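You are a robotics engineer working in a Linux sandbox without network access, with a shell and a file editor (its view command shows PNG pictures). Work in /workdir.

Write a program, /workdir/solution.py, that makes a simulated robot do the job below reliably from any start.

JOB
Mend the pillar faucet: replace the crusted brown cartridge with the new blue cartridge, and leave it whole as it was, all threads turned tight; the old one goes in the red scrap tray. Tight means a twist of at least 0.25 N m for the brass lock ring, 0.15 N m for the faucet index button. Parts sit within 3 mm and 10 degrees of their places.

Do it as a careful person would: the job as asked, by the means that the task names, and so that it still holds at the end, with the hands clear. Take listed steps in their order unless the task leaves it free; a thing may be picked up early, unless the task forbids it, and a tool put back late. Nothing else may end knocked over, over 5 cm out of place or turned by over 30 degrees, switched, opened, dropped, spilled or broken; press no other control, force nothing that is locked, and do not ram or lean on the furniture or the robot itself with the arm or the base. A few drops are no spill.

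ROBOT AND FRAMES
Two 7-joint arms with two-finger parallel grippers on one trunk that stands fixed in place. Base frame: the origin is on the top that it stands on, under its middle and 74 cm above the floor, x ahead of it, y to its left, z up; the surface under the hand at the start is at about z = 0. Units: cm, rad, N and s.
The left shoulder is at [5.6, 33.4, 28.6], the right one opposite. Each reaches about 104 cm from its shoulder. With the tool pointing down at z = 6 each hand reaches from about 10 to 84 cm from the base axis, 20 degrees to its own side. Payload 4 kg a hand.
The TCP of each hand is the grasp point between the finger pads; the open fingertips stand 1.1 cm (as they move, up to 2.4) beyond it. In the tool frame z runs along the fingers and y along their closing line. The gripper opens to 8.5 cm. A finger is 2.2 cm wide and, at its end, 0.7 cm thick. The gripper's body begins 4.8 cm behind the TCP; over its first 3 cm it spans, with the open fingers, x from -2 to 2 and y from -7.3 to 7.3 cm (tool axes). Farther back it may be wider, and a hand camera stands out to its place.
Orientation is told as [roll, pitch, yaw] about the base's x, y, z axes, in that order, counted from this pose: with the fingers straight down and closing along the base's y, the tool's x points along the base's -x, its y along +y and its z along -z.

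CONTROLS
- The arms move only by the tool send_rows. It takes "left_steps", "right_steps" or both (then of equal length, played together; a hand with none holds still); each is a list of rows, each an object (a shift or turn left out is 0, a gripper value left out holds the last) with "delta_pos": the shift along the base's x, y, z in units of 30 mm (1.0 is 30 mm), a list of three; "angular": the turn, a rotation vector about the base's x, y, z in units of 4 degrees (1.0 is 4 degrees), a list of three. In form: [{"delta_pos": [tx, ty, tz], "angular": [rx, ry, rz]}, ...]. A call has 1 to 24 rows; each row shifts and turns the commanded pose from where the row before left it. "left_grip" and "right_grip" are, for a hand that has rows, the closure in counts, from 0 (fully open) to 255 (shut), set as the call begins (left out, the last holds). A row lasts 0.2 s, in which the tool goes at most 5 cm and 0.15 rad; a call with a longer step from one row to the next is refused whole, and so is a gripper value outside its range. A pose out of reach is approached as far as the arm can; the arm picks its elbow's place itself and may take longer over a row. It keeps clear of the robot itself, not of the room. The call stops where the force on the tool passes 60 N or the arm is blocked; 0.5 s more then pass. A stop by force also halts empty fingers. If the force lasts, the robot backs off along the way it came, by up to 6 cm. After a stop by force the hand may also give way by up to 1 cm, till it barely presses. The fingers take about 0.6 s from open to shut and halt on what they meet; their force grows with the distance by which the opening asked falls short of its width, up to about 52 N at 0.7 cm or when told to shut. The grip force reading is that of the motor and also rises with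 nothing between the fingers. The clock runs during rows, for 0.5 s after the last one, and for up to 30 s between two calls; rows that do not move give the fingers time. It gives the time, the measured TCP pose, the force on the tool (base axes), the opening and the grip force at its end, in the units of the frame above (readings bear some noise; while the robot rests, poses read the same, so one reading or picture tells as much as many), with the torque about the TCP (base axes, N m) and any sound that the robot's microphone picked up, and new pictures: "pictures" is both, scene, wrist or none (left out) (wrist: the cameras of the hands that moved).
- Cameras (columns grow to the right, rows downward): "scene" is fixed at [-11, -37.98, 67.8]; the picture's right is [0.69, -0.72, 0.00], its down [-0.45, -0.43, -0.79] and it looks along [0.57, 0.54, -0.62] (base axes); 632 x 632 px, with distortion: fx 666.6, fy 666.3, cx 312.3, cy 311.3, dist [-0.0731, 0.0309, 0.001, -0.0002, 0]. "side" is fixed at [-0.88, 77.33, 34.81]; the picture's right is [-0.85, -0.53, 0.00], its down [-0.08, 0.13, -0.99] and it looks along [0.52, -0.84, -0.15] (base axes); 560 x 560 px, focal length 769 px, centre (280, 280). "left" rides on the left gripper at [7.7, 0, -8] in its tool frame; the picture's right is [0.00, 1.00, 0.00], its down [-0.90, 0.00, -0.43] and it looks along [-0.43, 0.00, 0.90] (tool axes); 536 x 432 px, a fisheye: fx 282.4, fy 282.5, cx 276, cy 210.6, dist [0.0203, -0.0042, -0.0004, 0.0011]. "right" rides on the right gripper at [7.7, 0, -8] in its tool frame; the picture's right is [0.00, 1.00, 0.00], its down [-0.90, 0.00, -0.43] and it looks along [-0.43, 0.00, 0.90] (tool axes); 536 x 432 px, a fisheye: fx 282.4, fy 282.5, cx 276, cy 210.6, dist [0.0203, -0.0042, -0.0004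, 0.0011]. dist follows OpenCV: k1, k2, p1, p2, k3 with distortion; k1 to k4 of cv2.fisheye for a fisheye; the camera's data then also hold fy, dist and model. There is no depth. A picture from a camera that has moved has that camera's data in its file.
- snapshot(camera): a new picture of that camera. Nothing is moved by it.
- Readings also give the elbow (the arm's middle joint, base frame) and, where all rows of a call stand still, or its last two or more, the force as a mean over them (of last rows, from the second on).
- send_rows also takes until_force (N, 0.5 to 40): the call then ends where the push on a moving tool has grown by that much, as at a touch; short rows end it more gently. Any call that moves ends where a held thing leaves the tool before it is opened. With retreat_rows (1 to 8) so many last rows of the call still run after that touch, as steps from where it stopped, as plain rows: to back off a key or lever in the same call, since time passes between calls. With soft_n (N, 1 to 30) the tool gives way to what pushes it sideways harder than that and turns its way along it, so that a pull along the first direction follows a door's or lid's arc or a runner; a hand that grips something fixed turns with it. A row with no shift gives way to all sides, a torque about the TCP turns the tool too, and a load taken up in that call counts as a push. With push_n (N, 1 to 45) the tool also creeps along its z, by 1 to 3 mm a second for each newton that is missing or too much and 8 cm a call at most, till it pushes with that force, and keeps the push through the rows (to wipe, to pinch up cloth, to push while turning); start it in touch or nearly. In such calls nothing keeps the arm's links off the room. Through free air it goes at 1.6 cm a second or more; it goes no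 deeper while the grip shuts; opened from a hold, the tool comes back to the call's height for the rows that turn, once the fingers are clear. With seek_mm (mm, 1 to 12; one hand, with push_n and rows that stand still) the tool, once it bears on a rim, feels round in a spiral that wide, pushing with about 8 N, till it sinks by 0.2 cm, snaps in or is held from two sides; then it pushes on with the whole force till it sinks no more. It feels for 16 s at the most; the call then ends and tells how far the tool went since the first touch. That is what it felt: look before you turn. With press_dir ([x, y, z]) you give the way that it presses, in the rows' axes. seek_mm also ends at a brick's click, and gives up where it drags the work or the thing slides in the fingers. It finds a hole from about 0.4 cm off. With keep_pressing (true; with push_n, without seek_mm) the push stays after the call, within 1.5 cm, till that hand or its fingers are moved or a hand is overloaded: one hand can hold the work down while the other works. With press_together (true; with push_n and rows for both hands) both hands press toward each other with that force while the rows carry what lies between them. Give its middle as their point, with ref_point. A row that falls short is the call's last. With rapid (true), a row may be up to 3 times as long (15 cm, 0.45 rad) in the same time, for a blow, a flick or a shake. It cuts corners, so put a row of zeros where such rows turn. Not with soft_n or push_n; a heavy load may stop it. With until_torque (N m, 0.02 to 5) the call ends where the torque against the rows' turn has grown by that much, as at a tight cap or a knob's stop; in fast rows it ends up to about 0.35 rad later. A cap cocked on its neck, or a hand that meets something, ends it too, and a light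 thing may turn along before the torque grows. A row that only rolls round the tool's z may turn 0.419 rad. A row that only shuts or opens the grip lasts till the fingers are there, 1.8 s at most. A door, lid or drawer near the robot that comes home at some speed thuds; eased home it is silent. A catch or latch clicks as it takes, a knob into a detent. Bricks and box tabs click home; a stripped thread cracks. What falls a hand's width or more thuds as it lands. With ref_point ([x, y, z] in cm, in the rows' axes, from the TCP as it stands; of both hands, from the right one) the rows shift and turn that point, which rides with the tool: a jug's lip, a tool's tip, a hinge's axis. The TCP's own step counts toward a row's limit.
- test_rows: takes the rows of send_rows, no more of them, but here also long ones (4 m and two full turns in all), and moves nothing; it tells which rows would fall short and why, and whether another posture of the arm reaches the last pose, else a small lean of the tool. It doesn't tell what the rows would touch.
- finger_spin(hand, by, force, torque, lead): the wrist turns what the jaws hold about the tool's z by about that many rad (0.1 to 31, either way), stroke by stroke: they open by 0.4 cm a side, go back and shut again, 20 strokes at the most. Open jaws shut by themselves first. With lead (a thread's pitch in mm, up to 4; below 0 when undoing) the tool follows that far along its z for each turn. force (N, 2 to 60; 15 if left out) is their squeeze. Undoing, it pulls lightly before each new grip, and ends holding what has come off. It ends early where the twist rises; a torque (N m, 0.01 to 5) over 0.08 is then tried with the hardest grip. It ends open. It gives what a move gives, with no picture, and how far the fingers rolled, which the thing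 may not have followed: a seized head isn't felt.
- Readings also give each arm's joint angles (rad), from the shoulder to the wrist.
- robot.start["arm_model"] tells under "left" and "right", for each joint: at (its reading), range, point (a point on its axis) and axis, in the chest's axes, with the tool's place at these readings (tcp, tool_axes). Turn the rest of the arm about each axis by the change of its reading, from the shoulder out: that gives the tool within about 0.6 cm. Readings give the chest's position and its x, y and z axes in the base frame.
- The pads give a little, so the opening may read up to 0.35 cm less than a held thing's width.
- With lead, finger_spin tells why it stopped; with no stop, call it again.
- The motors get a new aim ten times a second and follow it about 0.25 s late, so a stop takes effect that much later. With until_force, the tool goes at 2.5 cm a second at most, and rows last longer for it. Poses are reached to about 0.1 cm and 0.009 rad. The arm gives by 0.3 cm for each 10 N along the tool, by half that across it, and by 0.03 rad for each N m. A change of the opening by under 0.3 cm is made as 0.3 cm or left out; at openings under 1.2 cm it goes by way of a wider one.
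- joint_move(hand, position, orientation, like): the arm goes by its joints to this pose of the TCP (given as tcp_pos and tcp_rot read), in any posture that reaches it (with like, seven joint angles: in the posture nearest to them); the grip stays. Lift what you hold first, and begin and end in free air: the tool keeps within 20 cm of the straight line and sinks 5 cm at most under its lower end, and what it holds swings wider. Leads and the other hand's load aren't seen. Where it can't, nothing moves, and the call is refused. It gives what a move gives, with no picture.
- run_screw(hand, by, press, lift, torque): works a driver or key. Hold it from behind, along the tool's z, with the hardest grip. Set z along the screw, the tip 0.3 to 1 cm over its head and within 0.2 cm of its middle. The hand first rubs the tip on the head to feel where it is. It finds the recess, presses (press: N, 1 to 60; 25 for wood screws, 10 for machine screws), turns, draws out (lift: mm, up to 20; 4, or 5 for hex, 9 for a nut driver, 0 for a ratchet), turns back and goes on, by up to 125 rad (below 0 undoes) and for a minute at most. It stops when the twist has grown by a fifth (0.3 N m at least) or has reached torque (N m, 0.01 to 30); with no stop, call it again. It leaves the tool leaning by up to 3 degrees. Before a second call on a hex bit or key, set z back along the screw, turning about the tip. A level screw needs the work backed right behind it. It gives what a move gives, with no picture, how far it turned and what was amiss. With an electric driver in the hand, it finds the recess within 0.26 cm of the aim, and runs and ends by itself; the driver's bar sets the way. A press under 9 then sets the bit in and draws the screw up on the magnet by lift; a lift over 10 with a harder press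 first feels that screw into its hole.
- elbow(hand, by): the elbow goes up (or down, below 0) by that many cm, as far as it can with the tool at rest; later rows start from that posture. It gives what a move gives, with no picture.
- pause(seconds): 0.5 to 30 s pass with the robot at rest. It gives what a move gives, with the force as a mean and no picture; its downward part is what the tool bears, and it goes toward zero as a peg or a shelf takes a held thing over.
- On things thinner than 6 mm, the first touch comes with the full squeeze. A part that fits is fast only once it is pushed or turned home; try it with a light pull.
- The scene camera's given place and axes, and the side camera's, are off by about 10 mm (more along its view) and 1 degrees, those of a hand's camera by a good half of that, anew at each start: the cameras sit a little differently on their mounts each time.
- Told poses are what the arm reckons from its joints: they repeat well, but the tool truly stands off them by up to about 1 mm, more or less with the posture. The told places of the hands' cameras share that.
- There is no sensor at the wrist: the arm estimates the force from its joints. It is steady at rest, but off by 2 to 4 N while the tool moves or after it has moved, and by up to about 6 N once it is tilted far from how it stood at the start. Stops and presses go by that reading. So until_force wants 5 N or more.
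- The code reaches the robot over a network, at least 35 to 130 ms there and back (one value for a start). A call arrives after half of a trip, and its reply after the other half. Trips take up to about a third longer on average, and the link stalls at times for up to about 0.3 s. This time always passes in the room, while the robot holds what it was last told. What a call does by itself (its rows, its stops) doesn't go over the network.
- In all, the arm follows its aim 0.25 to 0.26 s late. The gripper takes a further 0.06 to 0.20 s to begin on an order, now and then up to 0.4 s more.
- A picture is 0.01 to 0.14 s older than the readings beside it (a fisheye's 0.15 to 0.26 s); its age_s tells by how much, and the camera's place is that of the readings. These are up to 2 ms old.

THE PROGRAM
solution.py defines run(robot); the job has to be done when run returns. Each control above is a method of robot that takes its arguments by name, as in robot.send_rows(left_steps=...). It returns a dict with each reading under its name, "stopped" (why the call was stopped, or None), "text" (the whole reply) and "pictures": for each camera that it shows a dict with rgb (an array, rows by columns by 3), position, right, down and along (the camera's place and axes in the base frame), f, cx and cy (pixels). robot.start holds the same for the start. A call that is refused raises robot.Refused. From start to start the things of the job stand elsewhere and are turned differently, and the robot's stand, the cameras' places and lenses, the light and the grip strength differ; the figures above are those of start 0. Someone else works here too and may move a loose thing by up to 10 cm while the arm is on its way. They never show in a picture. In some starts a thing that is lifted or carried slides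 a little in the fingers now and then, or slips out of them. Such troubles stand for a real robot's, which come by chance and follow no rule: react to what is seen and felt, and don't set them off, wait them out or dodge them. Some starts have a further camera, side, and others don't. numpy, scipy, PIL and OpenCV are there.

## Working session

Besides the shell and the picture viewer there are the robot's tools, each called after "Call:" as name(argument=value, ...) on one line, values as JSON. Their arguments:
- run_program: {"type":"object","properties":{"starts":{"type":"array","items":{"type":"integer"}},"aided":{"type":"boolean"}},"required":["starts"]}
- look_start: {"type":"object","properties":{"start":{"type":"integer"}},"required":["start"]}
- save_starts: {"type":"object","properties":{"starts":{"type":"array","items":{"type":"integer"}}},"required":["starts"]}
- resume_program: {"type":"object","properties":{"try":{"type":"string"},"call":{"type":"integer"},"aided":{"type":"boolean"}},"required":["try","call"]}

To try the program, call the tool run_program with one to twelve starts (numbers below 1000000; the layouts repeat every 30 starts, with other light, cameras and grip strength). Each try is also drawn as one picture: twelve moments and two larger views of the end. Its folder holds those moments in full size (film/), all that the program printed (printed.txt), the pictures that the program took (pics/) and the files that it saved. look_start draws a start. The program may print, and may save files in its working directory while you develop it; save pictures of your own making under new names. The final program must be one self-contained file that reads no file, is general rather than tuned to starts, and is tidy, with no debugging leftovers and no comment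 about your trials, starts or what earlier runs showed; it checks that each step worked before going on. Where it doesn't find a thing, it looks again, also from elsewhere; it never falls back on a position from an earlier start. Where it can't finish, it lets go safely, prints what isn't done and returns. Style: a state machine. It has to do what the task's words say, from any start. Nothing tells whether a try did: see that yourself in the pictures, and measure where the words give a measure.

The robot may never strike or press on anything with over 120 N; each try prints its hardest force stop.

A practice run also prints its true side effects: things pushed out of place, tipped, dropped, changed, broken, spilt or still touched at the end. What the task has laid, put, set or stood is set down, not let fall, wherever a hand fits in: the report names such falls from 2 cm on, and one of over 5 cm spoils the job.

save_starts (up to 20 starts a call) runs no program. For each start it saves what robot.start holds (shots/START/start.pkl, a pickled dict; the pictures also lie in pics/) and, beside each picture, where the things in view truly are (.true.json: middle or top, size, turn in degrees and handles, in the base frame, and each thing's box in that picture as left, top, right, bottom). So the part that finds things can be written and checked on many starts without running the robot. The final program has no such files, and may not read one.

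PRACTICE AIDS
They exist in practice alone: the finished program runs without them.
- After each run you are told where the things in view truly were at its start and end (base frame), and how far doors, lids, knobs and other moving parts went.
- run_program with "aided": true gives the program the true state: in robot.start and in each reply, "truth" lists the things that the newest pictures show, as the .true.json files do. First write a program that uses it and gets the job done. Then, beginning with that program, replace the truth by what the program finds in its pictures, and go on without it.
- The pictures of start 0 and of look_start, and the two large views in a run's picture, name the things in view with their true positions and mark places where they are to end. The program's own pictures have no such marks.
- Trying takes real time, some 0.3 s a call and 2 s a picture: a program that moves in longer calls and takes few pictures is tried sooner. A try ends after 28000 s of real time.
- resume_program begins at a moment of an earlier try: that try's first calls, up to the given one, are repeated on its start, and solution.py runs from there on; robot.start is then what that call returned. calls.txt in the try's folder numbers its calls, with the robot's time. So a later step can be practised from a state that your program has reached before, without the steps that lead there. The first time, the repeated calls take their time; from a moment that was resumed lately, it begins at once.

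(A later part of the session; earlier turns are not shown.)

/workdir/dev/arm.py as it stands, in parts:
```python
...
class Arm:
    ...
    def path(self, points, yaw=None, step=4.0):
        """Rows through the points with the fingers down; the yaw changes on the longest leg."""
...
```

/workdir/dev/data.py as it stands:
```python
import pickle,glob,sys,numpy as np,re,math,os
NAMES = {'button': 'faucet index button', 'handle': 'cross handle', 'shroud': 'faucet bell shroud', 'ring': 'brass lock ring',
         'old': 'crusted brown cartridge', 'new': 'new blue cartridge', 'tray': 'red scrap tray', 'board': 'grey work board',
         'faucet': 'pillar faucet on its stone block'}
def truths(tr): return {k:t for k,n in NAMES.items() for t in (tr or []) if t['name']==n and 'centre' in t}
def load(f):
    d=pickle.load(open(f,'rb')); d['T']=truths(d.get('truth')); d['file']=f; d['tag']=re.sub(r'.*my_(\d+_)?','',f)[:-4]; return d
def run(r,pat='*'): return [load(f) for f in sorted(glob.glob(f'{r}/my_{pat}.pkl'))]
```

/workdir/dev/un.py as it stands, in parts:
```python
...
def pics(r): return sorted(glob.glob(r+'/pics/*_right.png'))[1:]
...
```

```bash
cd /workdir && cat src/a_head.py src/b_arm.py
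```

```text
"""Replaces the cartridge of a pillar faucet.

The right arm and its hand camera do the work. The left arm holds the faucet down against a pull,
and helps to stand up a part that has fallen over.
Units are cm, rad, N and N m in the base frame. A hand works with its fingers down;
"yaw" is its turn about the vertical, at which the camera sits on the side yaw + pi.
"""
import math
from dataclasses import dataclass, replace
from enum import Enum, auto
from itertools import chain, product

import cv2
import numpy as np
from scipy.optimize import least_squares
from scipy.spatial.transform import Rotation
import pickle, traceback  # DEV


def LOG(*a):  # DEV
    with open('my_log.txt', 'a') as f: print(*a, file=f)  # DEV


@dataclass(frozen=True)
class Part:
    label: str
    radius: float       # of its outline
    height: float
    seat: float         # height of its foot in the whole faucet
    hold: float         # TCP over its foot while it is held
    width: float        # between the fingers while it is held
    opening: float      # of the fingers on their way to it
    face: float         # height over its foot of the face on which the fingertips feel and press it
    straddle: float     # opening of the fingers for that
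    pitch: float = 0.0  # of its thread
    twist: float = 0.0  # to which it is tightened


PARTS = {
    'button': Part('index button', 1.3, 1.4, 13.7, 2.7, 2.55, 4.4, 1.4, 1.4, pitch=0.15, twist=0.27),
    'handle': Part('cross handle', 2.9, 1.8, 11.9, 2.55, 3.81, 6.5, 1.8, 1.4),
    'shroud': Part('bell shroud', 2.55, 3.0, 8.8, 2.35, 5.05, 6.8, 3.0, 2.4),
    'ring': Part('lock ring', 2.25, 1.8, 9.0, 2.45, 4.37, 6.0, 1.8, 2.8, pitch=0.2, twist=0.5),
    'old': Part('old cartridge', 1.65, 7.9, 6.8, 6.1, 2.1, 4.0, 5.0, 1.4),
    'new': Part('new cartridge', 1.65, 7.9, 6.8, 7.5, 0.88, 3.0, 5.0, 1.4),
}
CARTRIDGES = ('old', 'new')
BY_COLLAR = PARTS['old']
BY_BODY = replace(BY_COLLAR, hold=2.7, width=3.15, opening=4.8)    # a lying cartridge
BODY_RADIUS, BODY_MIDDLE, COLLAR_MIDDLE = 1.5, 1.75, 4.25
THREAD_TURNS = 4
STUD_TOP, NECK_TOP, SPOUT_TOP = 14.7, 10.0, 7.5
BOARD_TOP, BOARD_HALF = 0.8, (26.5, 13.5)
BLOCK_TOP, BLOCK_HALF, BLOCK_SHIFT = 2.8, (8.5, 6.2), 2.0
TRAY_FLOOR, TRAY_RIM, TRAY_HALF = 1.2, 3.2, (5.0, 6.5)
TRAVEL_HEIGHT = 19.5


class Trouble(Exception):
    """A step did not go as it should."""


class Dropped(Trouble):
    """The held part has left the fingers."""


class Barred(Trouble):
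    """The hand cannot take the pose that has this place and yaw."""

    def __init__(self, why, xy, yaw):
        super().__init__(why)
        self.place = np.array(xy[:2]), yaw


def wrap(angle, period=2 * math.pi):
    return (angle + period / 2) % period - period / 2


def heading(angle):
    return np.array([math.cos(angle), math.sin(angle)])


def bearing(vector):
    return np.arctan2(vector[..., 1], vector[..., 0])


def distance(a, b):
    """Level distance between places."""
    return np.linalg.norm(np.asarray(a)[..., :2] - np.asarray(b)[..., :2], axis=-1)


def turned(points, angle):
    """Points (x, y) turned about the origin."""
    return np.asarray(points) @ np.array([heading(angle), heading(angle + math.pi / 2)])


def at(xy, z):
    return np.array([xy[0], xy[1], z], float)


# ---------------------------------------------------------------------------- arm

TOOL_DOWN = np.diag([-1.0, 1.0, -1.0])
UP = np.array([0.0, 0.0, 1.0])
LEFT = np.array([0.0, 1.0, 0.0])
STILL = (np.zeros(3), np.zeros(3))
UPRIGHT = np.zeros(3)
SHOULDERS = {'right': np.array([6.0, -33.0, 28.6]), 'left': np.array([6.0, 33.0, 28.6])}
SHOULDER_TO_WRIST, WRIST_TO_TCP, TCP_TO_TIPS = 71.5, 31.0, 2.36
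LEAST_REACH, MOST_REACH = 27.0, 67.0
FINGER_HALF_WIDTH = 1.1
YAW_RANGE = 2.5


def tool_axes(yaw, lean=UPRIGHT):
    """Axes of a tool that is turned by yaw and then tipped by the rotation vector lean."""
    return (Rotation.from_rotvec(lean) * Rotation.from_euler('z', yaw)).as_matrix() @ TOOL_DOWN


def turn_between(axes_from, axes_to):
    return Rotation.from_matrix(axes_to @ axes_from.T).as_rotvec()


def free_yaw(xy):
    """The yaw at which the right arm's last joint is in the middle of its range."""
    return bearing(np.asarray(xy)[..., :2] - SHOULDERS['right'][:2]) - math.pi


def within_range(xy, yaws):
    """Those of the yaws that the right hand can take at this place, as it counts them."""
    middle = free_yaw(xy)
    return [middle + wrap(yaw - middle) for yaw in yaws if abs(wrap(yaw - middle)) < YAW_RANGE]


def tipped(yaw, angle):
    """The lean that tips a hand about its closing line, away from its camera."""
    return angle * at(heading(yaw + math.pi / 2), 0.0)


def lean_to_reach(xy):
    """The right hand stands upright, unless the place is so far that its wrist has to stay nearer."""
    shoulder = SHOULDERS['right']
    for angle in np.arange(0.0, 0.6, 0.1):
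        if math.hypot(distance(xy, shoulder) - WRIST_TO_TCP * math.sin(angle),
                      TRAVEL_HEIGHT + WRIST_TO_TCP * math.cos(angle) - shoulder[2]) < SHOULDER_TO_WRIST:
            return tipped(free_yaw(xy), angle)
    raise Trouble('a place is out of reach')


class Arm:
    """One arm. Rows count from the commanded pose, so it keeps track of that: aim and aim_axes."""

    def __init__(self, robot, hand):
        self.robot, self.hand, self.reply = robot, hand, robot.start
        self.sounds = ''
        self.held_width = None
        self.yaw, self.lean = 0.0, UPRIGHT
        self.aim_at_measured()

    def read(self, name):
        return np.array(self.reply[f'{self.hand}_{name}'], float)

    @property
    def pos(self):
        return self.read('tcp_pos')

    @property
    def axes(self):
        return Rotation.from_euler('xyz', self.read('tcp_rot')).as_matrix() @ TOOL_DOWN

    @property
    def width(self):
        return float(self.read('gripper_width'))

    @property
    def holding(self):
        return self.held_width is not None

    @property
    def push(self):
        """Force with which the tool presses down."""
        return self.read('contact_force')[2]

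    @property
    def twist(self):
        """Torque with which the tool turns clockwise, seen from above."""
        return self.read('ft_torque')[2]

    def aim_at_measured(self, roll=0.0):
        """Takes over the measured pose; roll is about how far the last joint has turned meanwhile."""
        self.aim, self.aim_axes = self.pos, self.axes
        axis = np.cross(UP, -self.aim_axes[:, 2])
        sine = np.linalg.norm(axis)
        lean = axis * math.atan2(sine, -self.aim_axes[2, 2]) / max(sine, 1e-9)
        if np.linalg.norm(lean - self.lean) > 0.03:
            self.lean = lean if np.linalg.norm(lean) > 0.03 else UPRIGHT
        level = Rotation.from_rotvec(-self.lean).as_matrix() @ self.aim_axes
        self.yaw += roll + wrap(bearing(-level[:2, 0]) - self.yaw - roll)

    def call(self, control, **arguments):
        """Runs a control; true if the arm got where it was sent."""
        last_joint = self.read('joint angles')[6]
        try:
            self.reply = getattr(self.robot, control)(**arguments)
        except self.robot.Refused as refusal:
            raise Trouble(f'a move was refused: {refusal}') from None
        self.log(control)  # DEV
        text, stopped = self.reply['text'], self.reply['stopped'] or ''
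        self.sounds += ' '.join(line for line in text.split('\n') if line.startswith('heard'))
        lost = self.holding and ('left the tool' in stopped or self.width < self.held_width - 0.45)
        short = bool(stopped) or (control == 'send_rows' and 'out of reach' in text)
        if lost or (short and "on the row's line" not in stopped):
            self.aim_at_measured(self.read('joint angles')[6] - last_joint)
        if lost:
            self.held_width = None
            raise Dropped('the part slipped out of the fingers')
        return not short

    def log(self, control):  # DEV
        r = self.reply; h = self.hand  # DEV
        LOG(f"[{r['time']:.1f}] {h[0]} {getattr(self, 'note', '') or control}: p={r[h+'_tcp_pos']} rot={r[h+'_tcp_rot']} F={r[h+'_contact_force']} Tz={r[h+'_ft_torque'][2]} w={r[h+'_gripper_width']} gf={r[h+'_grip_force']} j7={r[h+'_joint angles'][6]} e={np.round(r[h+'_elbow']).astype(int).tolist()}".replace(', ', ' '))  # DEV
        self.note = ''  # DEV
        for l in r['text'].split('\n'):  # DEV
            if not l.startswith(('left_', 'right_', 'time', 'chest')) and 'joints allow' not in l and control != 'elbow': LOG('     |', l[:150])  # DEV

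    def play(self, rows, opening=None, **options):
        """Plays rows of (shift, turn); true if all of them ran to their end."""
        if opening is not None:
            options[f'{self.hand}_grip'] = int(round(np.clip(255 - opening / 8.5 * 252, 0, 255)))
            self.held_width = None
        for first in range(0, len(rows), 24):
            some = rows[first:first + 24]
            options[f'{self.hand}_steps'] = [{'delta_pos': (shift / 3).tolist(), 'angular': (turn / math.radians(4)).tolist()}
                                             for shift, turn in some]
            self.note = f"n={len(some)} d={np.round(sum(p[0] for p in some), 2).tolist()} w={sum(p[1] for p in some)[2]:.2f} o={opening}"  # DEV
            if not self.call('send_rows', **options):
                if "on the row's line" in (self.reply['stopped'] or ''):
                    along = some[0][0] / (np.linalg.norm(some[0][0]) + 1e-9)
                    self.aim = self.aim + along * np.dot(self.pos - self.aim, along)
                    if np.linalg.norm(turn_between(self.axes, self.aim_axes)) > 0.012:
                        self.aim_axes = self.axes
                return False
            for shift, turn in some:
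                self.aim = self.aim + shift
                self.aim_axes = Rotation.from_rotvec(turn).as_matrix() @ self.aim_axes
        return True

    def move(self, target=None, yaw=None, lean=None, step=4.0, rest=0, **options):
        """Goes in a straight line; what is left out stays as it is commanded. True if it got there."""
        target = self.aim if target is None else np.asarray(target, float)
        yaw = self.yaw if yaw is None else yaw
        lean = self.lean if lean is None else lean
        for _ in range(3):
            if self.play(self.rows_to(target, yaw, lean, step) + [STILL] * rest, **options):
                self.yaw, self.lean = yaw, lean
                return True
            if 'left the tool' not in (self.reply['stopped'] or ''):
                break
        return False

    def rows_to(self, target, yaw, lean, step):
        shift, roll = target - self.aim, yaw - self.yaw
        tip = np.linalg.norm(lean - self.lean) + np.linalg.norm(turn_between(self.aim_axes, tool_axes(self.yaw, self.lean)))
        only_roll = np.linalg.norm(shift[:2]) + tip + np.linalg.norm(lean) < 1e-6 and abs(shift[2]) < 0.035 * abs(roll)
        most_turn = 0.41 if only_roll else 0.14
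        count = max(1, math.ceil(np.linalg.norm(shift) / step - 1e-6), math.ceil((abs(roll) + tip) / most_turn))
        poses = [self.aim_axes] + [tool_axes(self.yaw + roll * k / count, self.lean + (lean - self.lean) * k / count)
                                   for k in range(1, count + 1)]
        return [(shift / count, turn_between(a, b)) for a, b in zip(poses, poses[1:])]

    def rise(self, by, **options):
        return self.move(self.aim + by * UP, **options)

    def withdraw(self):
        """Backs out along the fingers; an upright hand goes up to where it is over everything."""
        way = 9.0 if np.any(self.lean) else max(30.0 - self.aim[2], 0.0)
        self.move(self.aim - way * self.aim_axes[:, 2], step=1.5)

    def rest(self):
        self.play([STILL] * 3)

    def set_fingers(self, opening):
        self.play([STILL], opening)

    def seize(self, part, tolerance=0.3):
        self.set_fingers(0.0)
        if abs(self.width - part.width) > tolerance:
            raise Trouble('the fingers did not close on the part')
        self.held_width = self.width

    def touch_down(self, lowest, force=6.0, step=0.2):
        """Goes down until it touches; false if nothing was met above the height lowest."""
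        return not self.move(at(self.aim, lowest), step=step, until_force=force)

    def settle(self, target):
        """Takes out what is left between the measured pose and the commanded one; the aim then counts as the target."""
        for _ in range(2):
            miss = target - self.pos
            askew = np.linalg.norm(turn_between(self.axes, self.aim_axes)) > 0.007
            if np.linalg.norm(miss[:2]) < 0.08 and abs(miss[2]) < 0.15 and not askew:
                break
            if askew:
                self.aim_axes = self.axes
            self.move(self.aim + miss * (0.7 if np.linalg.norm(miss) < 0.25 else 1.0), rest=1)
        if np.linalg.norm(target - self.pos) > 0.35:
            raise Barred('the hand does not get to its place', target, self.yaw)
        self.aim = np.array(target)

    def reach(self, target, yaw=None, lean=None, **options):
        """Goes to a pose through free air and ends with the elbow up."""
        yaw = self.yaw if yaw is None else yaw
        lean = self.lean if lean is None else lean
        shoulder = SHOULDERS[self.hand]
        for _ in range(4):
            arrived = self.move(target, yaw, lean, **options)
            if not arrived and self.reply['stopped']:
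                raise Barred(self.reply['stopped'], target, yaw)
            side = heading(bearing(self.pos - WRIST_TO_TCP * self.axes[:, 2] - shoulder) + math.pi / 2)
            if abs(np.dot((self.read('elbow') - shoulder)[:2], side)) > 8.0:
                self.call('elbow', hand=self.hand, by=40)
                self.aim = self.pos
            if arrived:
                return
        raise Barred('a place is out of reach', target, yaw)

    def take_posture(self, target, yaw, joints):
        self.call('joint_move', hand=self.hand, position=list(target), orientation=[0.0, 0.0, yaw], like=list(joints))
        self.yaw = yaw
        self.aim_at_measured()
```

```bash
cd /workdir && cat src/c_sight.py src/c_eye.py
```

```text
# ---------------------------------------------------------------------------- pictures

@dataclass
class Outline:
    """Edge points of a level shape, with unit steps from its strong to its weak side in the channel."""
    points: np.ndarray
    steps: np.ndarray
    channel: str = 'light'  # empty: any change of colour
    wall: float = 0.0   # depth of the wall under it, whose foot is the edge where it faces the camera

    def __add__(self, other):
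        return Outline(np.vstack([self.points, other.points]), np.vstack([self.steps, other.steps]), self.channel)

    def __neg__(self):
        return Outline(self.points, -self.steps, self.channel)

    def at(self, pose, z, camera):
        """The points and steps in the base frame."""
        points, steps = pose.place(self.points), turned(self.steps, pose.yaw)
        facing = np.sum((camera[:2] - points) * steps, axis=1, keepdims=True) > 0
        return np.hstack([points, z - self.wall * facing]), np.hstack([steps, 0.0 * facing])


def circle(radius, count=48, **how):
    steps = np.array([heading(2 * math.pi * k / count) for k in range(count)])
    return Outline(radius * steps, steps, **how)


def rectangle(half, corner, spacing, middle=(0.0, 0.0), **how):
    points, steps = [], []
    for side in range(4):
        out, along = heading(side * math.pi / 2), heading((side + 1) * math.pi / 2)
        length = half[(side + 1) % 2] - corner
        for place in np.linspace(-length, length, round(2 * length / spacing) + 1):
            points.append(middle + half[side % 2] * out + place * along)
            steps.append(out)
    return Outline(np.array(points), np.array(steps), **how)


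def grid(middle, cells, cell):
    span = np.arange(-cells, cells + 1) * cell
    return middle + np.stack(np.meshgrid(span, span, indexing='ij'), axis=-1)


def sample(image, pixels):
    """The image's values at these (column, row) places; NaN beyond its border."""
    flat = np.asarray(pixels, np.float32).reshape(-1, pixels.shape[-2], 2)
    return cv2.remap(image, flat, None, cv2.INTER_LINEAR, borderValue=math.nan).reshape(pixels.shape[:-1])


class View:
    """A picture of the hand camera. mount is how the camera stands off its told place: shift and turn."""

    def __init__(self, picture, mount, grey):
        self.mount = mount
        self.told_place = np.array(picture['position'], float)
        self.told_axes = Rotation.from_matrix([picture['right'], picture['down'], picture['along']]).as_matrix()
        self.focal = np.array([picture['f'], picture['fy']])
        self.centre = np.array([picture['cx'], picture['cy']])
        self.distortion = np.array(picture['dist'], float)
        self.planes = cv2.split(cv2.GaussianBlur(picture['rgb'].astype(np.float32), (0, 0), 0.6))
        self.balance(grey)

    def balance(self, grey):
        """Takes out the colour cast, given the red, green and blue in which a grey thing shows."""
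        red, green, blue = (plane * float(grey.mean() / share) for plane, share in zip(self.planes, grey))
        light = (red + green + blue) / 3
        self.channels = {'light': light, 'pale': red, 'red': red - (green + blue) / 2, 'blue': blue - red,
                         'brass': red - np.minimum(blue, 1.3 * float(grey.mean())),    # glare whitens it
                         'olive': cv2.GaussianBlur(2 * green - red - blue, (0, 0), 0.8)}

    @property
    def place(self):
        return self.told_place + self.mount[:3] @ self.told_axes

    @property
    def axes(self):
        return Rotation.from_rotvec(self.mount[3:]).as_matrix() @ self.told_axes

    def project(self, points):
        seen = (points - self.place) @ self.axes.T
        aside = np.linalg.norm(seen[..., :2], axis=-1, keepdims=True) + 1e-9
        angle = np.arctan2(aside, seen[..., 2:])
        bent = angle * np.polyval([*self.distortion[::-1], 1.0], angle ** 2)
        return self.centre + self.focal * seen[..., :2] * bent / aside

    def values(self, channel, places, z):
        """What the picture shows at these (x, y) places and heights."""
        x, y, z = np.broadcast_arrays(places[..., 0], places[..., 1], z)
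        return sample(self.channels[channel], self.project(np.stack([x, y, z], axis=-1)))

    def tint(self, channel, places, z):
        """The strength of a colour, whatever the light."""
        return np.nan_to_num(self.values(channel, places, z) / (self.values('light', places, z) + 15))

    def search(self, outline, z, near, reach, yaws=(0.0,), cell=0.1, allowed=None):
        """The pose within reach of near at which the outline lies best on edges, and how well (0 to 1)."""
        size, cells = math.ceil(np.linalg.norm(outline.points, axis=1).max() / cell) + 1, math.ceil(reach / cell)
        places = grid(near, cells, cell)
        valid = True if allowed is None else allowed(places)
        # Slopes are complex numbers; squared, they no longer tell which side of an edge is the strong one.
        channels, power = ((outline.channel,), 1) if outline.channel else (('light', 'red', 'blue'), 2)
        light, *plans = (cv2.GaussianBlur(self.values(channel, grid(near, cells + size, cell), z), (5, 5), 1.0)
                         for channel in ('light', *channels))
        gradients = (np.nan_to_num(np.gradient(plan) / (light + 15)) for plan in plans)
        slope = sum((along_x + 1j * along_y) ** power for along_x, along_y in gradients)
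        slope /= np.abs(slope) + 0.03 ** power
        best = None, -1.0
        for yaw in yaws:
            kernel = np.zeros((2 * size + 1, 2 * size + 1), complex)
            np.add.at(kernel, tuple(np.rint(turned(outline.points, yaw) / cell + size).astype(int).T),
                      (-turned(outline.steps, yaw) @ (1, 1j)) ** power / len(outline.points))
            layers = [np.dstack([field.real, field.imag]).astype(np.float32) for field in (slope, kernel)]
            fit = valid * cv2.matchTemplate(*layers, cv2.TM_CCORR)
            if fit.max() > best[1]:
                best = Pose(places.reshape(-1, 2)[np.argmax(fit)], yaw), float(fit.max())
        return best

    def trace(self, outline, pose, z, reach):
        """Edges within reach (pixels) of the outline: which points have one, where, and across which line."""
        points, steps = outline.at(pose, z, self.place)
        pixels = self.project(points)
        along = self.project(points + 0.01 * np.cross(UP, steps)) - pixels
        along /= np.linalg.norm(along, axis=1, keepdims=True)
        across = along[:, ::-1] * (1, -1)
        across *= np.sign(np.sum(across * (self.project(points + 0.01 * steps) - pixels), axis=1, keepdims=True))
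        offsets = np.arange(-reach - 1, reach + 1.1, 0.25)
        lines = pixels[:, None] + offsets[:, None] * across[:, None]
        values = np.mean([sample(self.channels[outline.channel], lines + side * along[:, None]) for side in (-1, 0, 1)], axis=0)
        fall = np.nan_to_num(values[:, :-6] - values[:, 6:], nan=-1.0)
        rows, peak = np.arange(len(fall)), np.argmax(fall, axis=1)
        inner = np.clip(peak, 1, fall.shape[1] - 2)
        before, top, after = (fall[rows, inner + k] for k in (-1, 0, 1))
        offset = offsets[inner + 3] + 0.125 * (before - after) / np.minimum(before - 2 * top + after, -1e-6)
        edges = pixels + np.clip(offset, -reach, reach)[:, None] * across
        found = (peak == inner) & (top > 0.09 * (sample(self.channels['light'], edges[None])[0] + 15))
        return found, edges[found], across[found]

    def misses(self, outline, pose, z, traced):
        """By how many pixels each traced edge lies beyond the outline."""
        found, edges, across = traced
        return np.sum((edges - self.project(outline.at(pose, z, self.place)[0][found])) * across, axis=1)

    def refine(self, outline, pose, z, turns=True, reaches=(4.0, 2.0)):
        """The pose that puts the outline on the edges near it, and the share of it that then lies on one."""
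        state = np.array([*pose.xy, pose.yaw, 0.0])
        for reach in reaches:
            traced = self.trace(outline, Pose(state[:2], state[2]), z, reach)
            if traced[0].sum() < 8:
                return pose, 0.0

            def residuals(s):
                return np.append(self.misses(outline, Pose(s[:2], s[2]), z, traced) - s[3],
                                 [0.3 * s[3], (0.1 if turns else 1e3) * (s[2] - pose.yaw)])
            fit = least_squares(residuals, state, loss='cauchy', f_scale=0.15 * reach + 0.1)
            state = fit.x
        self.last = state, fit.fun  # DEV
        return Pose(state[:2], state[2]), float(np.sum(np.abs(fit.fun[:-2]) < 0.8) / len(outline.points))


# ---------------------------------------------------------------------------- finding things

@dataclass(frozen=True)
class Mark:
    """The outline by which a thing is known."""
    outline: Outline
    height: float       # over the thing's foot
    least_fit: float
    cell: float = 0.1
    swing: float = 0.0  # turn to either side within which it shows all its looks

    def find(self, view, floor, near, reach, swing=math.pi, allowed=None, slack=0.0):
        """The thing's pose within reach and swing of the pose near, or None."""
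        step = 1.5 * self.cell / np.linalg.norm(self.outline.points, axis=1).max()
        count = math.ceil(min(swing, self.swing) / step)
        z, yaws = floor + self.height, near.yaw + step * np.arange(-count, count + 1)
        pose, fit = view.search(self.outline, z, near.xy, reach, yaws, self.cell, allowed)
        self.note(view, pose, fit)  # DEV
        if fit < self.least_fit - slack:
            return None
        return view.refine(self.outline, pose, z, turns=count > 0)[0] if self.outline.channel else pose

    def note(self, view, pose, fit):  # DEV
        LOG('     find', [k for k, m in MARKS.items() if m is self][0], np.round(pose.xy, 2), round(pose.yaw, 2), f'fit {fit:.2f}', '' if fit >= self.least_fit else 'NO')  # DEV


def lying_cartridge():
    """The flanks and shoulders of a cartridge that lies along x, with its collar at the origin."""
    flanks = [(x, radius) for start, end, radius in ((-4.0, -0.9, 1.55), (-0.6, 0.6, 1.05), (0.9, 2.4, 0.52), (2.7, 3.5, 0.28))
              for x in np.arange(start, end + 0.01, 0.15)]
    shoulders = [(x, y) for x, ys in ((-4.35, (0.15, 0.45, 0.75, 1.05)), (-0.75, (1.2, 1.35)), (0.75, (0.65, 0.8))) for y in ys]
    points, steps = np.array(flanks + shoulders), np.array([(0.0, 1.0)] * len(flanks) + [(1.0, 0.0)] * len(shoulders))
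    return Outline(points, steps, channel='') + Outline(points * (1, -1), steps)


MARKS = {
    'board': Mark(-rectangle((26.1, 13.1), 1.5, 0.7), BOARD_TOP, 0.4, cell=0.4, swing=0.6),
    'faucet': Mark(rectangle(BLOCK_HALF, 0.5, 0.3, (BLOCK_SHIFT, 0.0), wall=1.7), 1.85, 0.52, cell=0.2, swing=math.pi / 2),
    'tray': Mark(rectangle(TRAY_HALF, 1.2, 0.4, channel='red', wall=2.0), 2.4, 0.6, cell=0.3, swing=math.pi / 2),
    'button': Mark(circle(1.1), 1.4, 0.66),
    'handle': Mark(circle(1.2, 24) + -rectangle((0.52, 0.52), 0.12, 0.13), 1.8, 0.57, swing=math.pi / 4),
    'shroud': Mark(-circle(1.12), 3.0, 0.7),
    'ring': Mark(circle(2.15, channel='brass') + -circle(1.12, 24), 1.8, 0.58),
    'new': Mark(circle(1.03, channel='brass'), 5.0, 0.45),
    'old': Mark(circle(1.03, channel='olive'), 5.0, 0.45),
    'fallen button': Mark(circle(1.3, 24, channel='') + circle(0.33, 32), 1.4, 0.64),
    'fallen shroud': Mark(circle(2.35, channel=''), 2.9, 0.6),
    'fallen ring': Mark(-circle(1.12, channel='brass'), 0.2, 0.68),
    'fallen old': Mark(lying_cartridge(), 1.8, 0.5, cell=0.15, swing=math.pi),
    'fallen new': Mark(lying_cartridge(), BODY_RADIUS, 0.55, cell=0.15, swing=math.pi),
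}
# The looks that each part can have, the more telling one first.
LOOKS = {'button': ('fallen button', 'button'), 'handle': ('handle',), 'shroud': ('shroud', 'fallen shroud'),
         'ring': ('fallen ring', 'ring'), 'old': ('fallen old', 'old'), 'new': ('fallen new', 'new')}
COLOURS = {'new': ('blue', 0.45, 3.0), 'old': ('olive', 0.24, 1.8)}
BUTTON_SEAT = PARTS['button'].seat
LABEL_HEIGHT, LABEL_HALF_ANGLE, LABEL_TURN = 2.05, 0.6, math.pi / 2


def find_whole_faucet(view, near):
    """The block looks the same from both ends; the button tells on which side the pillar stands."""
    block = MARKS['faucet'].find(view, BOARD_TOP, Pose(near, math.pi / 2), 22.0)
    if block is None:
        return None
    ends = [block, Pose(block.place((2 * BLOCK_SHIFT, 0.0)), block.yaw + math.pi)]
    return next((pose for pose in ends if MARKS['button'].find(view, BUTTON_SEAT, pose, 1.5)), None)


def find_part(view, bench, look, near, reach, not_at=(), slack=0.0):
    """A part that has this look within reach of the pose near, and not where something else is known to be."""
    name, mark, floor = look.split()[-1], MARKS[look], bench.floor(near.xy)
    level = floor + mark.height

    def allowed(places):
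        free = bench.board.local(places)[..., 1] > -BOARD_HALF[1] - 6.0
        for other, pose in bench.loose.items():
            free &= (other == name) | (distance(places, pose.xy) > PARTS[other].radius + 0.5)
        for xy in not_at:
            free &= distance(places, xy) > 1.5
        for z in np.linspace(level, NECK_TOP, 5):
            pillar = view.place[:2] + (bench.faucet.xy - view.place[:2]) * (view.place[2] - level) / (view.place[2] - z)
            free &= distance(places, pillar) > 3.0
        if name in COLOURS:
            channel, least, size = COLOURS[name]
            coloured = view.tint(channel, places, min(level, floor + 2.5) if name == 'new' else level) > least
            free &= cv2.blur(coloured.astype(np.float32), (round(size / mark.cell),) * 2) > 0.05
        return free
    return mark.find(view, floor, near, reach, allowed=allowed, slack=slack)


def agreed_pose(views, bench, look, near):
    """The pose of a part with this look on which most of the views agree, or None."""
    name, mark = look.split()[-1], MARKS[look]
    for reach in (3.5, 2.0):
        sights = [(view, pose) for view in views if (pose := find_part(view, bench, look, near, reach))]
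        if not sights:
            return None
        near = Pose(np.median([pose.xy for _, pose in sights], axis=0), sights[0][1].yaw)
    apart = 0.7 if look in ('fallen old', 'fallen new') else 0.3
    period = 2 * (mark.swing or math.pi)

    def agree(a, b):
        return distance(a.xy, b.xy) < apart and abs(wrap(a.yaw - b.yaw, period)) < 0.2
    same = max(([(view, other) for view, other in sights if agree(pose, other)] for _, pose in sights), key=len)
    LOG('     agree', look, len(same), 'of', len(views), np.round([p.xy for _, p in sights], 2).tolist())  # DEV
    if len(same) <= max(len(views) / 2, 1):
        return None
    LOG('     height', look, round(height_error(same, bench.floor(near.xy) + mark.height), 2))  # DEV
    if name not in CARTRIDGES and abs(height_error(same, bench.floor(near.xy) + mark.height)) > 0.8:
        return None
    poses = [pose for _, pose in same]
    turn = np.mean([wrap(pose.yaw - poses[0].yaw, period) for pose in poses])
    return Pose(np.mean([pose.xy for pose in poses], axis=0), poses[0].yaw + turn)


def height_error(sights, level):
    """How far over the level the lines of sight to a mark meet. This tells a part's two ends apart."""
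    places = np.array([pose.xy for _, pose in sights])
    slants = np.array([(pose.xy - view.place[:2]) / (view.place[2] - level) for view, pose in sights])
    slants -= slants.mean(axis=0)
    return np.sum(slants * places) / np.sum(slants ** 2)


def cross_bearings(views, places):
    """Where the lines of sight to the places meet. Along such a line a collar's foot may pass for its top."""
    along = np.array([heading(bearing(place - view.place[:2])) for view, place in zip(views, places)])
    lines = np.vstack([turned(along, math.pi / 2), 0.15 * along])
    wanted = np.sum(lines * np.vstack([places, places]), axis=1)
    xy = np.linalg.lstsq(lines, wanted, rcond=None)[0]
    LOG('     cross', np.round(xy, 2), np.round(lines @ xy - wanted, 2))  # DEV
    if np.abs(lines @ xy - wanted).max() > 0.35:
        raise Trouble('the views of the new cartridge do not agree')
    return xy


def cartridge_yaw(views, xy, floor):
    """The new cartridge's yaw, from the white lettering on its side; None if that isn't seen."""
    angles = np.arange(72) * math.pi / 36
    rim = xy + BODY_RADIUS * np.array([heading(angle) for angle in angles])
    heights = floor + LABEL_HEIGHT + np.array([-0.7, -0.55, -0.15, 0.0, 0.15, 0.55, 0.7])[:, None]
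    total, weights = np.zeros(72), np.full(72, 0.02)
    for view in views:
        pale = view.values('pale', rim[None], heights)
        streak = (pale[2:5].mean(axis=0) - np.maximum(pale[:2].mean(axis=0), pale[5:].mean(axis=0))) / (pale.mean(axis=0) + 15)
        weight = np.maximum(np.cos(angles - bearing(view.place[:2] - xy)) - 0.45, 0) * np.isfinite(streak)
        total += weight * np.clip(np.nan_to_num(streak), 0, 0.2)
        weights += weight
    nearness = np.clip((LABEL_HALF_ANGLE + 0.15 - np.abs(wrap(angles[:, None] - angles))) / 0.3, 0, 1)
    lettering = nearness @ (total / weights) / nearness.sum(axis=1)
    LOG('     label', np.round(lettering[::3] * 100).astype(int))  # DEV
    return angles[np.argmax(lettering)] - LABEL_TURN if lettering.max() > 0.03 else None


class Eye:
    """The hand camera: how it sits on its mount, and how it shows grey."""

    def __init__(self, arm):
        self.arm, self.mount, self.grey = arm, np.zeros(6), np.ones(3)
        self.count, self.known = 0, {}  # DEV

    def look(self):
        self.arm.rest()
        reply = self.arm.robot.snapshot(camera=self.arm.hand)
        self.save(reply)  # DEV
        return View(reply['pictures'][self.arm.hand], self.mount, self.grey)

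    def save(self, r):  # DEV
        d = dict(r['pictures']['right']); d.update(tcp=self.arm.pos, R=self.arm.axes, truth=r.get('truth'), w=self.arm.width, mount=self.mount.copy(), grey=self.grey.copy())  # DEV
        pickle.dump(d, open(f'my_{self.count:03d}_{self.tag}.pkl', 'wb')); LOG('   look', self.count); self.count += 1  # DEV
        for t in r.get('truth') or []:  # DEV
            if 'centre' in t and 'yaw' in t:  # DEV
                old = self.known.get(t['name'])  # DEV
                if old is None or np.abs(np.array(old['centre']) - t['centre']).max() > 0.15 or abs(old['yaw'] - t['yaw']) > 1.5 or abs(old['tilt'] - t['tilt']) > 1.5:  # DEV
                    LOG('     T', t['name'], t['centre'], t['yaw'], 'tilt', t['tilt']); self.known[t['name']] = t  # DEV

    def calibrate(self, views, near):
        """Fits the mount and the faucet's pose to the block's and the button's edges in all views."""
        self.mount[:] = 0.0
        marks = [(MARKS['faucet'], BOARD_TOP), (MARKS['button'], BUTTON_SEAT)]
        state = np.array([*self.mount, *near.xy, near.yaw, 0.0, 0.0])

        def residuals(s):
            self.mount[:] = s[:6]
            misses = np.concatenate([view.misses(outline, Pose(s[6:8], s[8]), z, traced) - s[9 + index]
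                                     for view, outline, z, index, traced in sights])
            return np.concatenate([np.sign(misses) * spread * np.sqrt(np.log1p((misses / spread) ** 2)),
                                   0.5 * s[:3], 500 * s[3:6], 2 * s[9:]])
        for reach, spread in ((5.0, 3.0), (3.0, 0.5), (2.0, 0.5)):
            sights = []
            for view in views:
                for index, (mark, floor) in enumerate(marks):
                    pose = Pose(state[6:8], state[8])
                    if spread > 1:
                        pose = mark.find(view, floor, near, 2.5, swing=0.06, slack=0.2)
                    if pose is None:
                        raise Trouble('the faucet is not seen from all sides')
                    z = floor + mark.height
                    sights.append((view, mark.outline, z, index, view.trace(mark.outline, pose, z, reach)))
            state = least_squares(residuals, state, x_scale='jac').x
        share = np.sum(np.abs(residuals(state)) < 0.6) / sum(len(sight[1].points) for sight in sights)
        LOG('   calibrated', np.round(state, 3), f'share {share:.2f}')  # DEV
        if share < 0.55:
            raise Trouble('the views of the faucet do not agree')
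        return Pose(state[6:8], state[8])

    def balance(self, views, board):
        """Measures the colour cast on the grey board, most of which is bare, and takes it out of the views."""
        points = np.array([at(board.place(spot), BOARD_TOP) for spot in product(range(-24, 25, 2), range(-11, 12, 2))])
        colours = [[sample(plane, view.project(points)) for plane in view.planes] for view in views]
        self.grey = np.nanmedian(colours, axis=(0, 2))
        LOG('   grey', self.grey)  # DEV
        for view in views:
            view.balance(self.grey)
```

```bash
cd /workdir && ls runs/049_start130 runs/049_start130/pics runs/049_start130/film; cat dev/un.py; cat dev/pp.py
```

```text
runs/049_start130:
calls.txt
film
film.png
pics
printed.txt
solution.py

runs/049_start130/film:
00_0s.png
01_23s.png
02_45s.png
03_73s.png
04_102s.png
05_128s.png
06_155s.png
07_194s.png
08_246s.png
09_307s.png
10_387s.png
11_477s.png

runs/049_start130/pics:
000_left.json
000_left.png
000_right.json
000_right.png
000_scene.json
000_scene.png
000_side.json
000_side.png
008_right.json
008_right.png
012_right.json
012_right.png
017_right.json
017_right.png
022_right.json
022_right.png
027_right.json
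027_right.png
031_right.json
031_right.png
083_right.json
083_right.png
092_right.json
092_right.png
097_right.json
097_right.png
108_right.json
108_right.png
116_right.json
116_right.png
122_right.json
122_right.png
147_right.json
147_right.png
155_right.json
155_right.png
159_right.json
159_right.png
204_right.json
204_right.png
212_right.json
212_right.png
222_right.json
222_right.png
232_right.json
232_right.png
242_right.json
242_right.png
252_right.json
252_right.png
262_right.json
262_right.png
270_right.json
270_right.png
from env import *
import env, json
from PIL import Image
def pic(f):
    d=json.load(open(f[:-4]+'.json')); d['rgb']=np.array(Image.open(f).convert('RGB')); d['file']=f; return d
def pics(r): return sorted(glob.glob(r+'/pics/*_right.png'))[1:]
def survey(r):
    eye=Eye(None); ds=[pic(f) for f in pics(r)[:5]]
    views=[View(d,eye.mount,eye.grey) for d in ds]
    f=find_whole_faucet(views[0],np.array([29.,8.]))
    b=Bench(); b.faucet=eye.calibrate(views,f); b.board=MARKS['board'].find(views[0],0.0,Pose(f.xy,math.pi/2),22.)
    b.tray=MARKS['tray'].find(views[0],BOARD_TOP,Pose(views[0].place[:2]),30.)
    return eye,b,ds,views
import sys,cv2,numpy as np
out,cols,h=sys.argv[1],int(sys.argv[2]),int(sys.argv[3]); ims=[]
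for f in sys.argv[4:]:
    im=cv2.imread(f); im=cv2.resize(im,(round(im.shape[1]*h/im.shape[0]),h),interpolation=cv2.INTER_AREA); cv2.putText(im,f.split('/')[-1][:-4],(3,14),0,0.45,(0,255,255),1); ims.append(im)
w=max(i.shape[1] for i in ims); W=np.zeros((h*((len(ims)+cols-1)//cols),w*cols,3),np.uint8)
for k,i in enumerate(ims): W[h*(k//cols):h*(k//cols)+h,w*(k%cols):w*(k%cols)+i.shape[1]]=i
cv2.imwrite(out,W)
```

```bash
cd /workdir && python3 dev/pp.py /tmp/a.png 4 380 runs/049_start130/pics/{159,204,212,222,232,242,262,270}_right.png; sed -n 140,192p runs/049_start130/calls.txt | paste - - - 
```

```text
140 261.1 s send_rows	141 262.8 s send_rows	142 266.4 s send_rows
143 267.4 s send_rows	144 271.2 s send_rows	145 272.9 s send_rows
146 276.8 s send_rows	147 277.8 s send_rows	148 281.5 s send_rows
149 283.2 s send_rows	150 286.8 s send_rows	151 287.8 s send_rows
152 291.5 s send_rows	153 293.2 s send_rows	154 297.0 s send_rows
155 298.0 s send_rows	156 301.6 s send_rows	157 303.3 s send_rows
158 306.9 s send_rows	159 307.9 s send_rows	160 311.5 s send_rows
161 313.2 s send_rows	162 316.8 s send_rows	163 318.2 s send_rows
164 319.8 s send_rows	165 321.5 s send_rows	166 323.9 s elbow
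167 325.1 s send_rows	168 325.3 s snapshot	169 330.8 s send_rows
170 332.9 s send_rows	171 335.5 s send_rows	172 337.1 s send_rows
173 338.1 s send_rows	174 339.7 s send_rows	175 340.9 s send_rows
176 341.0 s snapshot	177 346.5 s send_rows	178 348.5 s send_rows
179 351.1 s send_rows	180 352.7 s send_rows	181 354.0 s send_rows
182 355.8 s elbow	183 357.2 s send_rows	184 358.4 s send_rows
185 358.5 s snapshot	186 364.0 s send_rows	187 366.1 s send_rows
188 368.7 s send_rows	189 370.1 s send_rows	190 373.7 s send_rows
191 376.4 s elbow	192 377.8 s send_rows	
```

View /tmp/a.png

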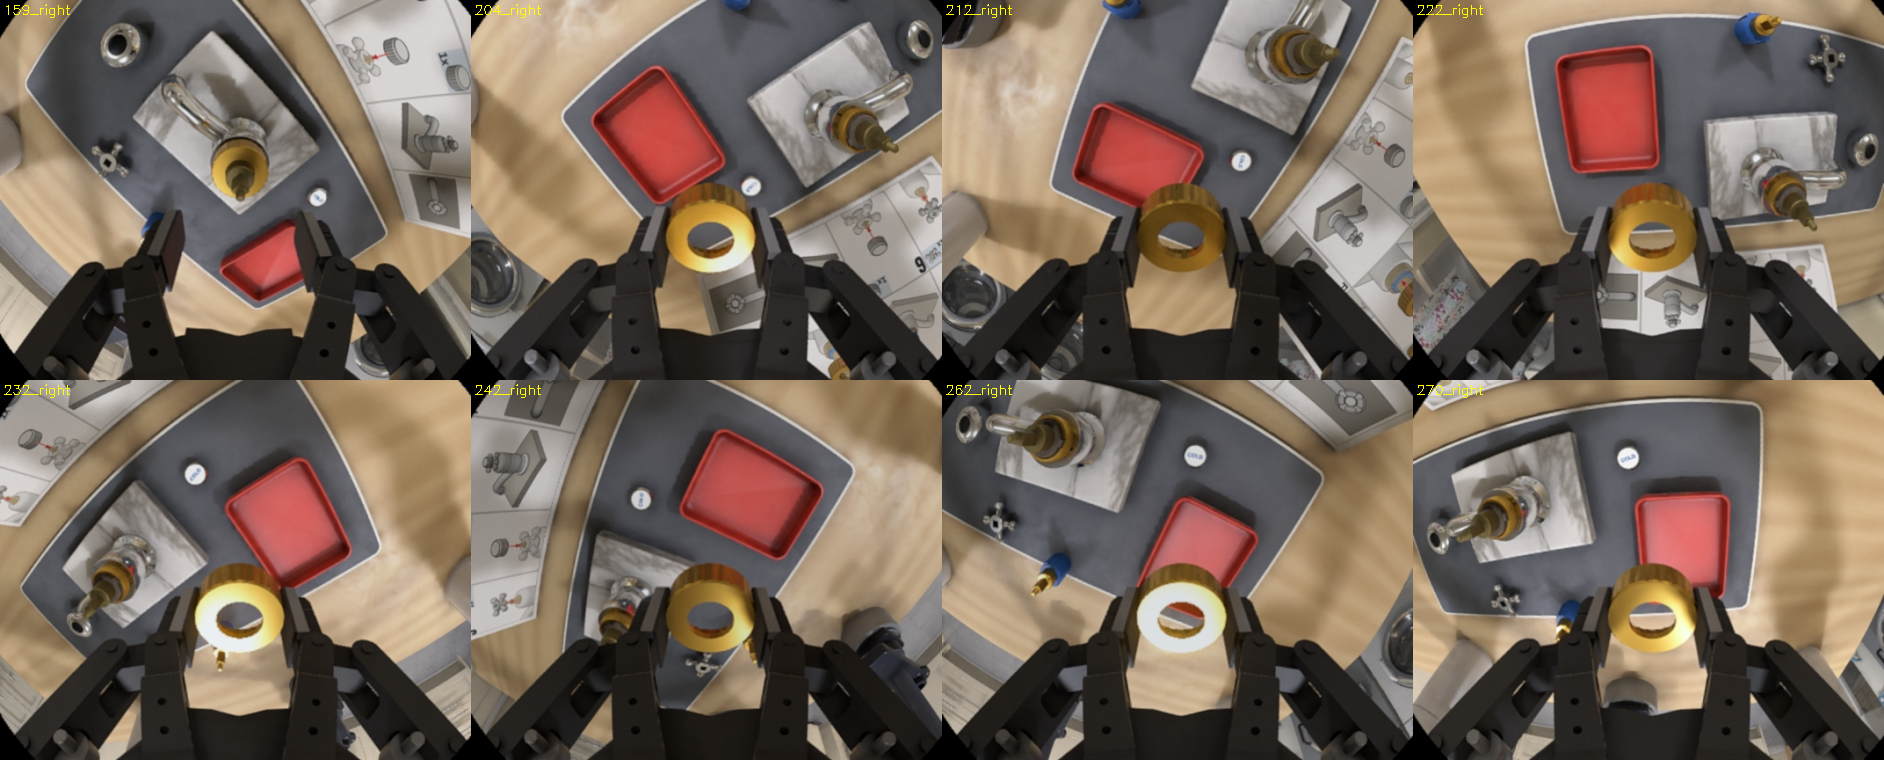

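View /workdir/runs/049_start130/film.png

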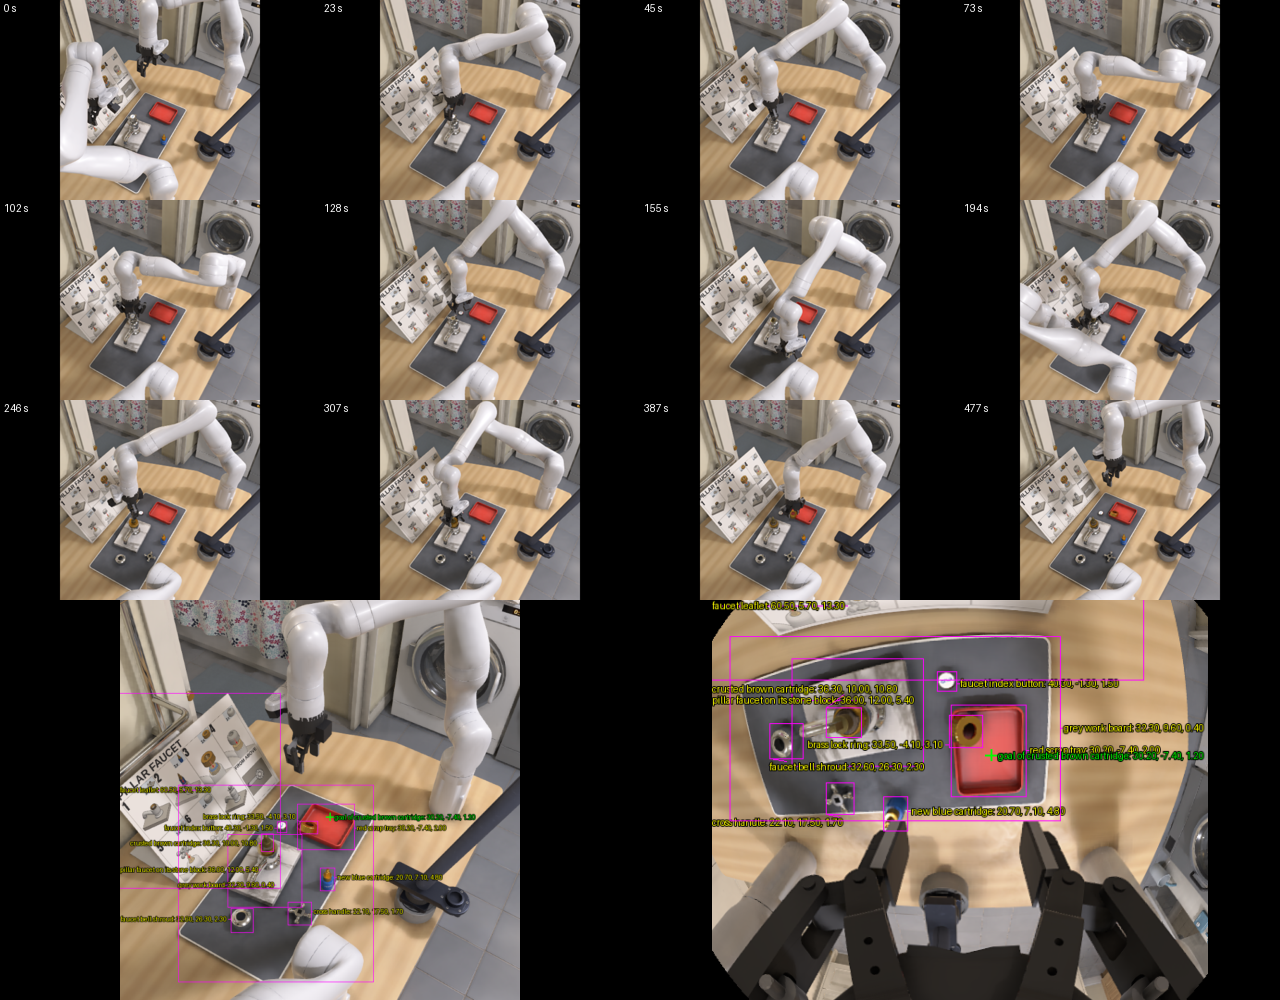

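```bash
cd /workdir && cat > solution.py <<'E'
def run(robot):
    print(robot.start['text'])
E
cat > /tmp/t.py <<'E'
import sys; sys.path.insert(0,'dev')
from un import *
import json
r='runs/049_start130'
for f in pics(r):
    d=json.load(open(f[:-4]+'.json')); print(f[-13:], np.round(d['position'],1), np.round(d['along'],2))
E
python3 /tmp/t.py; cat dev/env.py
```

```text
008_right.png [21.2  8.  39.9] [ 0.43  0.   -0.9 ]
012_right.png [27.6  9.2 27.4] [ 0.43  0.02 -0.9 ]
017_right.png [34.2 17.1 27.5] [ 0.06 -0.42 -0.9 ]
022_right.png [42.7 11.2 27.4] [-0.42 -0.1  -0.9 ]
027_right.png [37.7  2.3 27.4] [-0.14  0.4  -0.9 ]
031_right.png [40.6 16.3 27.5] [-0.24 -0.35 -0.9 ]
083_right.png [33.6  2.5 27.4] [ 0.38 -0.21 -0.9 ]
092_right.png [33.6  2.5 14.1] [ 0.38 -0.21 -0.9 ]
097_right.png [30.  14.6 27.4] [ 0.35 -0.25 -0.9 ]
108_right.png [15.3 21.3 27.4] [ 0.37 -0.21 -0.9 ]
116_right.png [15.3 21.4 14.6] [ 0.37 -0.21 -0.9 ]
122_right.png [28.7 12.  27.4] [ 0.42 -0.1  -0.9 ]
147_right.png [28.6 32.9 27.3] [ 0.22 -0.37 -0.9 ]
155_right.png [28.7 32.9 15.7] [ 0.22 -0.37 -0.9 ]
159_right.png [40.6 16.4 27.4] [-0.24 -0.36 -0.9 ]
204_right.png [26.7  1.  27.3] [ 0.37 -0.21 -0.9 ]
212_right.png [29.5  3.9 27.4] [ 0.22 -0.37 -0.9 ]
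222_right.png [25.7 -2.8 27.4] [ 0.43 -0.   -0.9 ]
232_right.png [40.  -6.6 27.4] [-0.37  0.21 -0.9 ]
242_right.png [36.1 -9.6 27.4] [-0.21  0.38 -0.9 ]
252_right.png [ 32.4 -10.5  27.4] [-0.01  0.43 -0.9 ]
262_right.png [40.1  0.1 27.4] [-0.37 -0.22 -0.9 ]
270_right.png [41.1 -3.8 27.4] [-0.43 -0.01 -0.9 ]
import sys,os; sys.path.insert(0,'/workdir/dev')
from data import *
src=''.join(open('/workdir/src/'+f).read() for f in ('a_head.py','b_arm.py','d_room.py','c_sight.py','c_eye.py') if os.path.exists('/workdir/src/'+f))
exec(compile(src,'sol','exec'))
LOG=lambda *a: None
def tpose(d,k):
    t=d['T'][k]; yaw=wrap(math.radians(t['yaw'])+(0 if k=='tray' else math.pi)); xy=np.array(t['centre'][:2],float)
    return Pose(xy-2*heading(yaw) if k=='faucet' else xy,yaw)
def draw(d,v,items,sc=2,crop=None):
    im=cv2.resize(np.ascontiguousarray(d['rgb'][:,:,::-1]),None,fx=sc,fy=sc,interpolation=cv2.INTER_CUBIC)
    for pts,col in items:
        for p in pts:
            if np.all(np.isfinite(p)) and np.abs(p).max()<2000: cv2.circle(im,tuple(np.rint(((p+0.5)*sc-0.5)*16).astype(int).tolist()),16,col,-1,cv2.LINE_AA,4)
    if crop: im=im[crop[1]*sc:crop[3]*sc,crop[0]*sc:crop[2]*sc].copy()
    cv2.putText(im,d['file'].split('start')[-1].replace('my_','')[:-4],(3,14),0,0.45,(0,255,255),1)
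    return im
def sheet(ims,cols,out='/workdir/v/a.png'):
    h=max(i.shape[0] for i in ims);w=max(i.shape[1] for i in ims)
    W=np.zeros((h*((len(ims)+cols-1)//cols),w*cols,3),np.uint8)
    for k,i in enumerate(ims): W[h*(k//cols):h*(k//cols)+i.shape[0],w*(k%cols):w*(k%cols)+i.shape[1]]=i
    cv2.imwrite(out,W)
```

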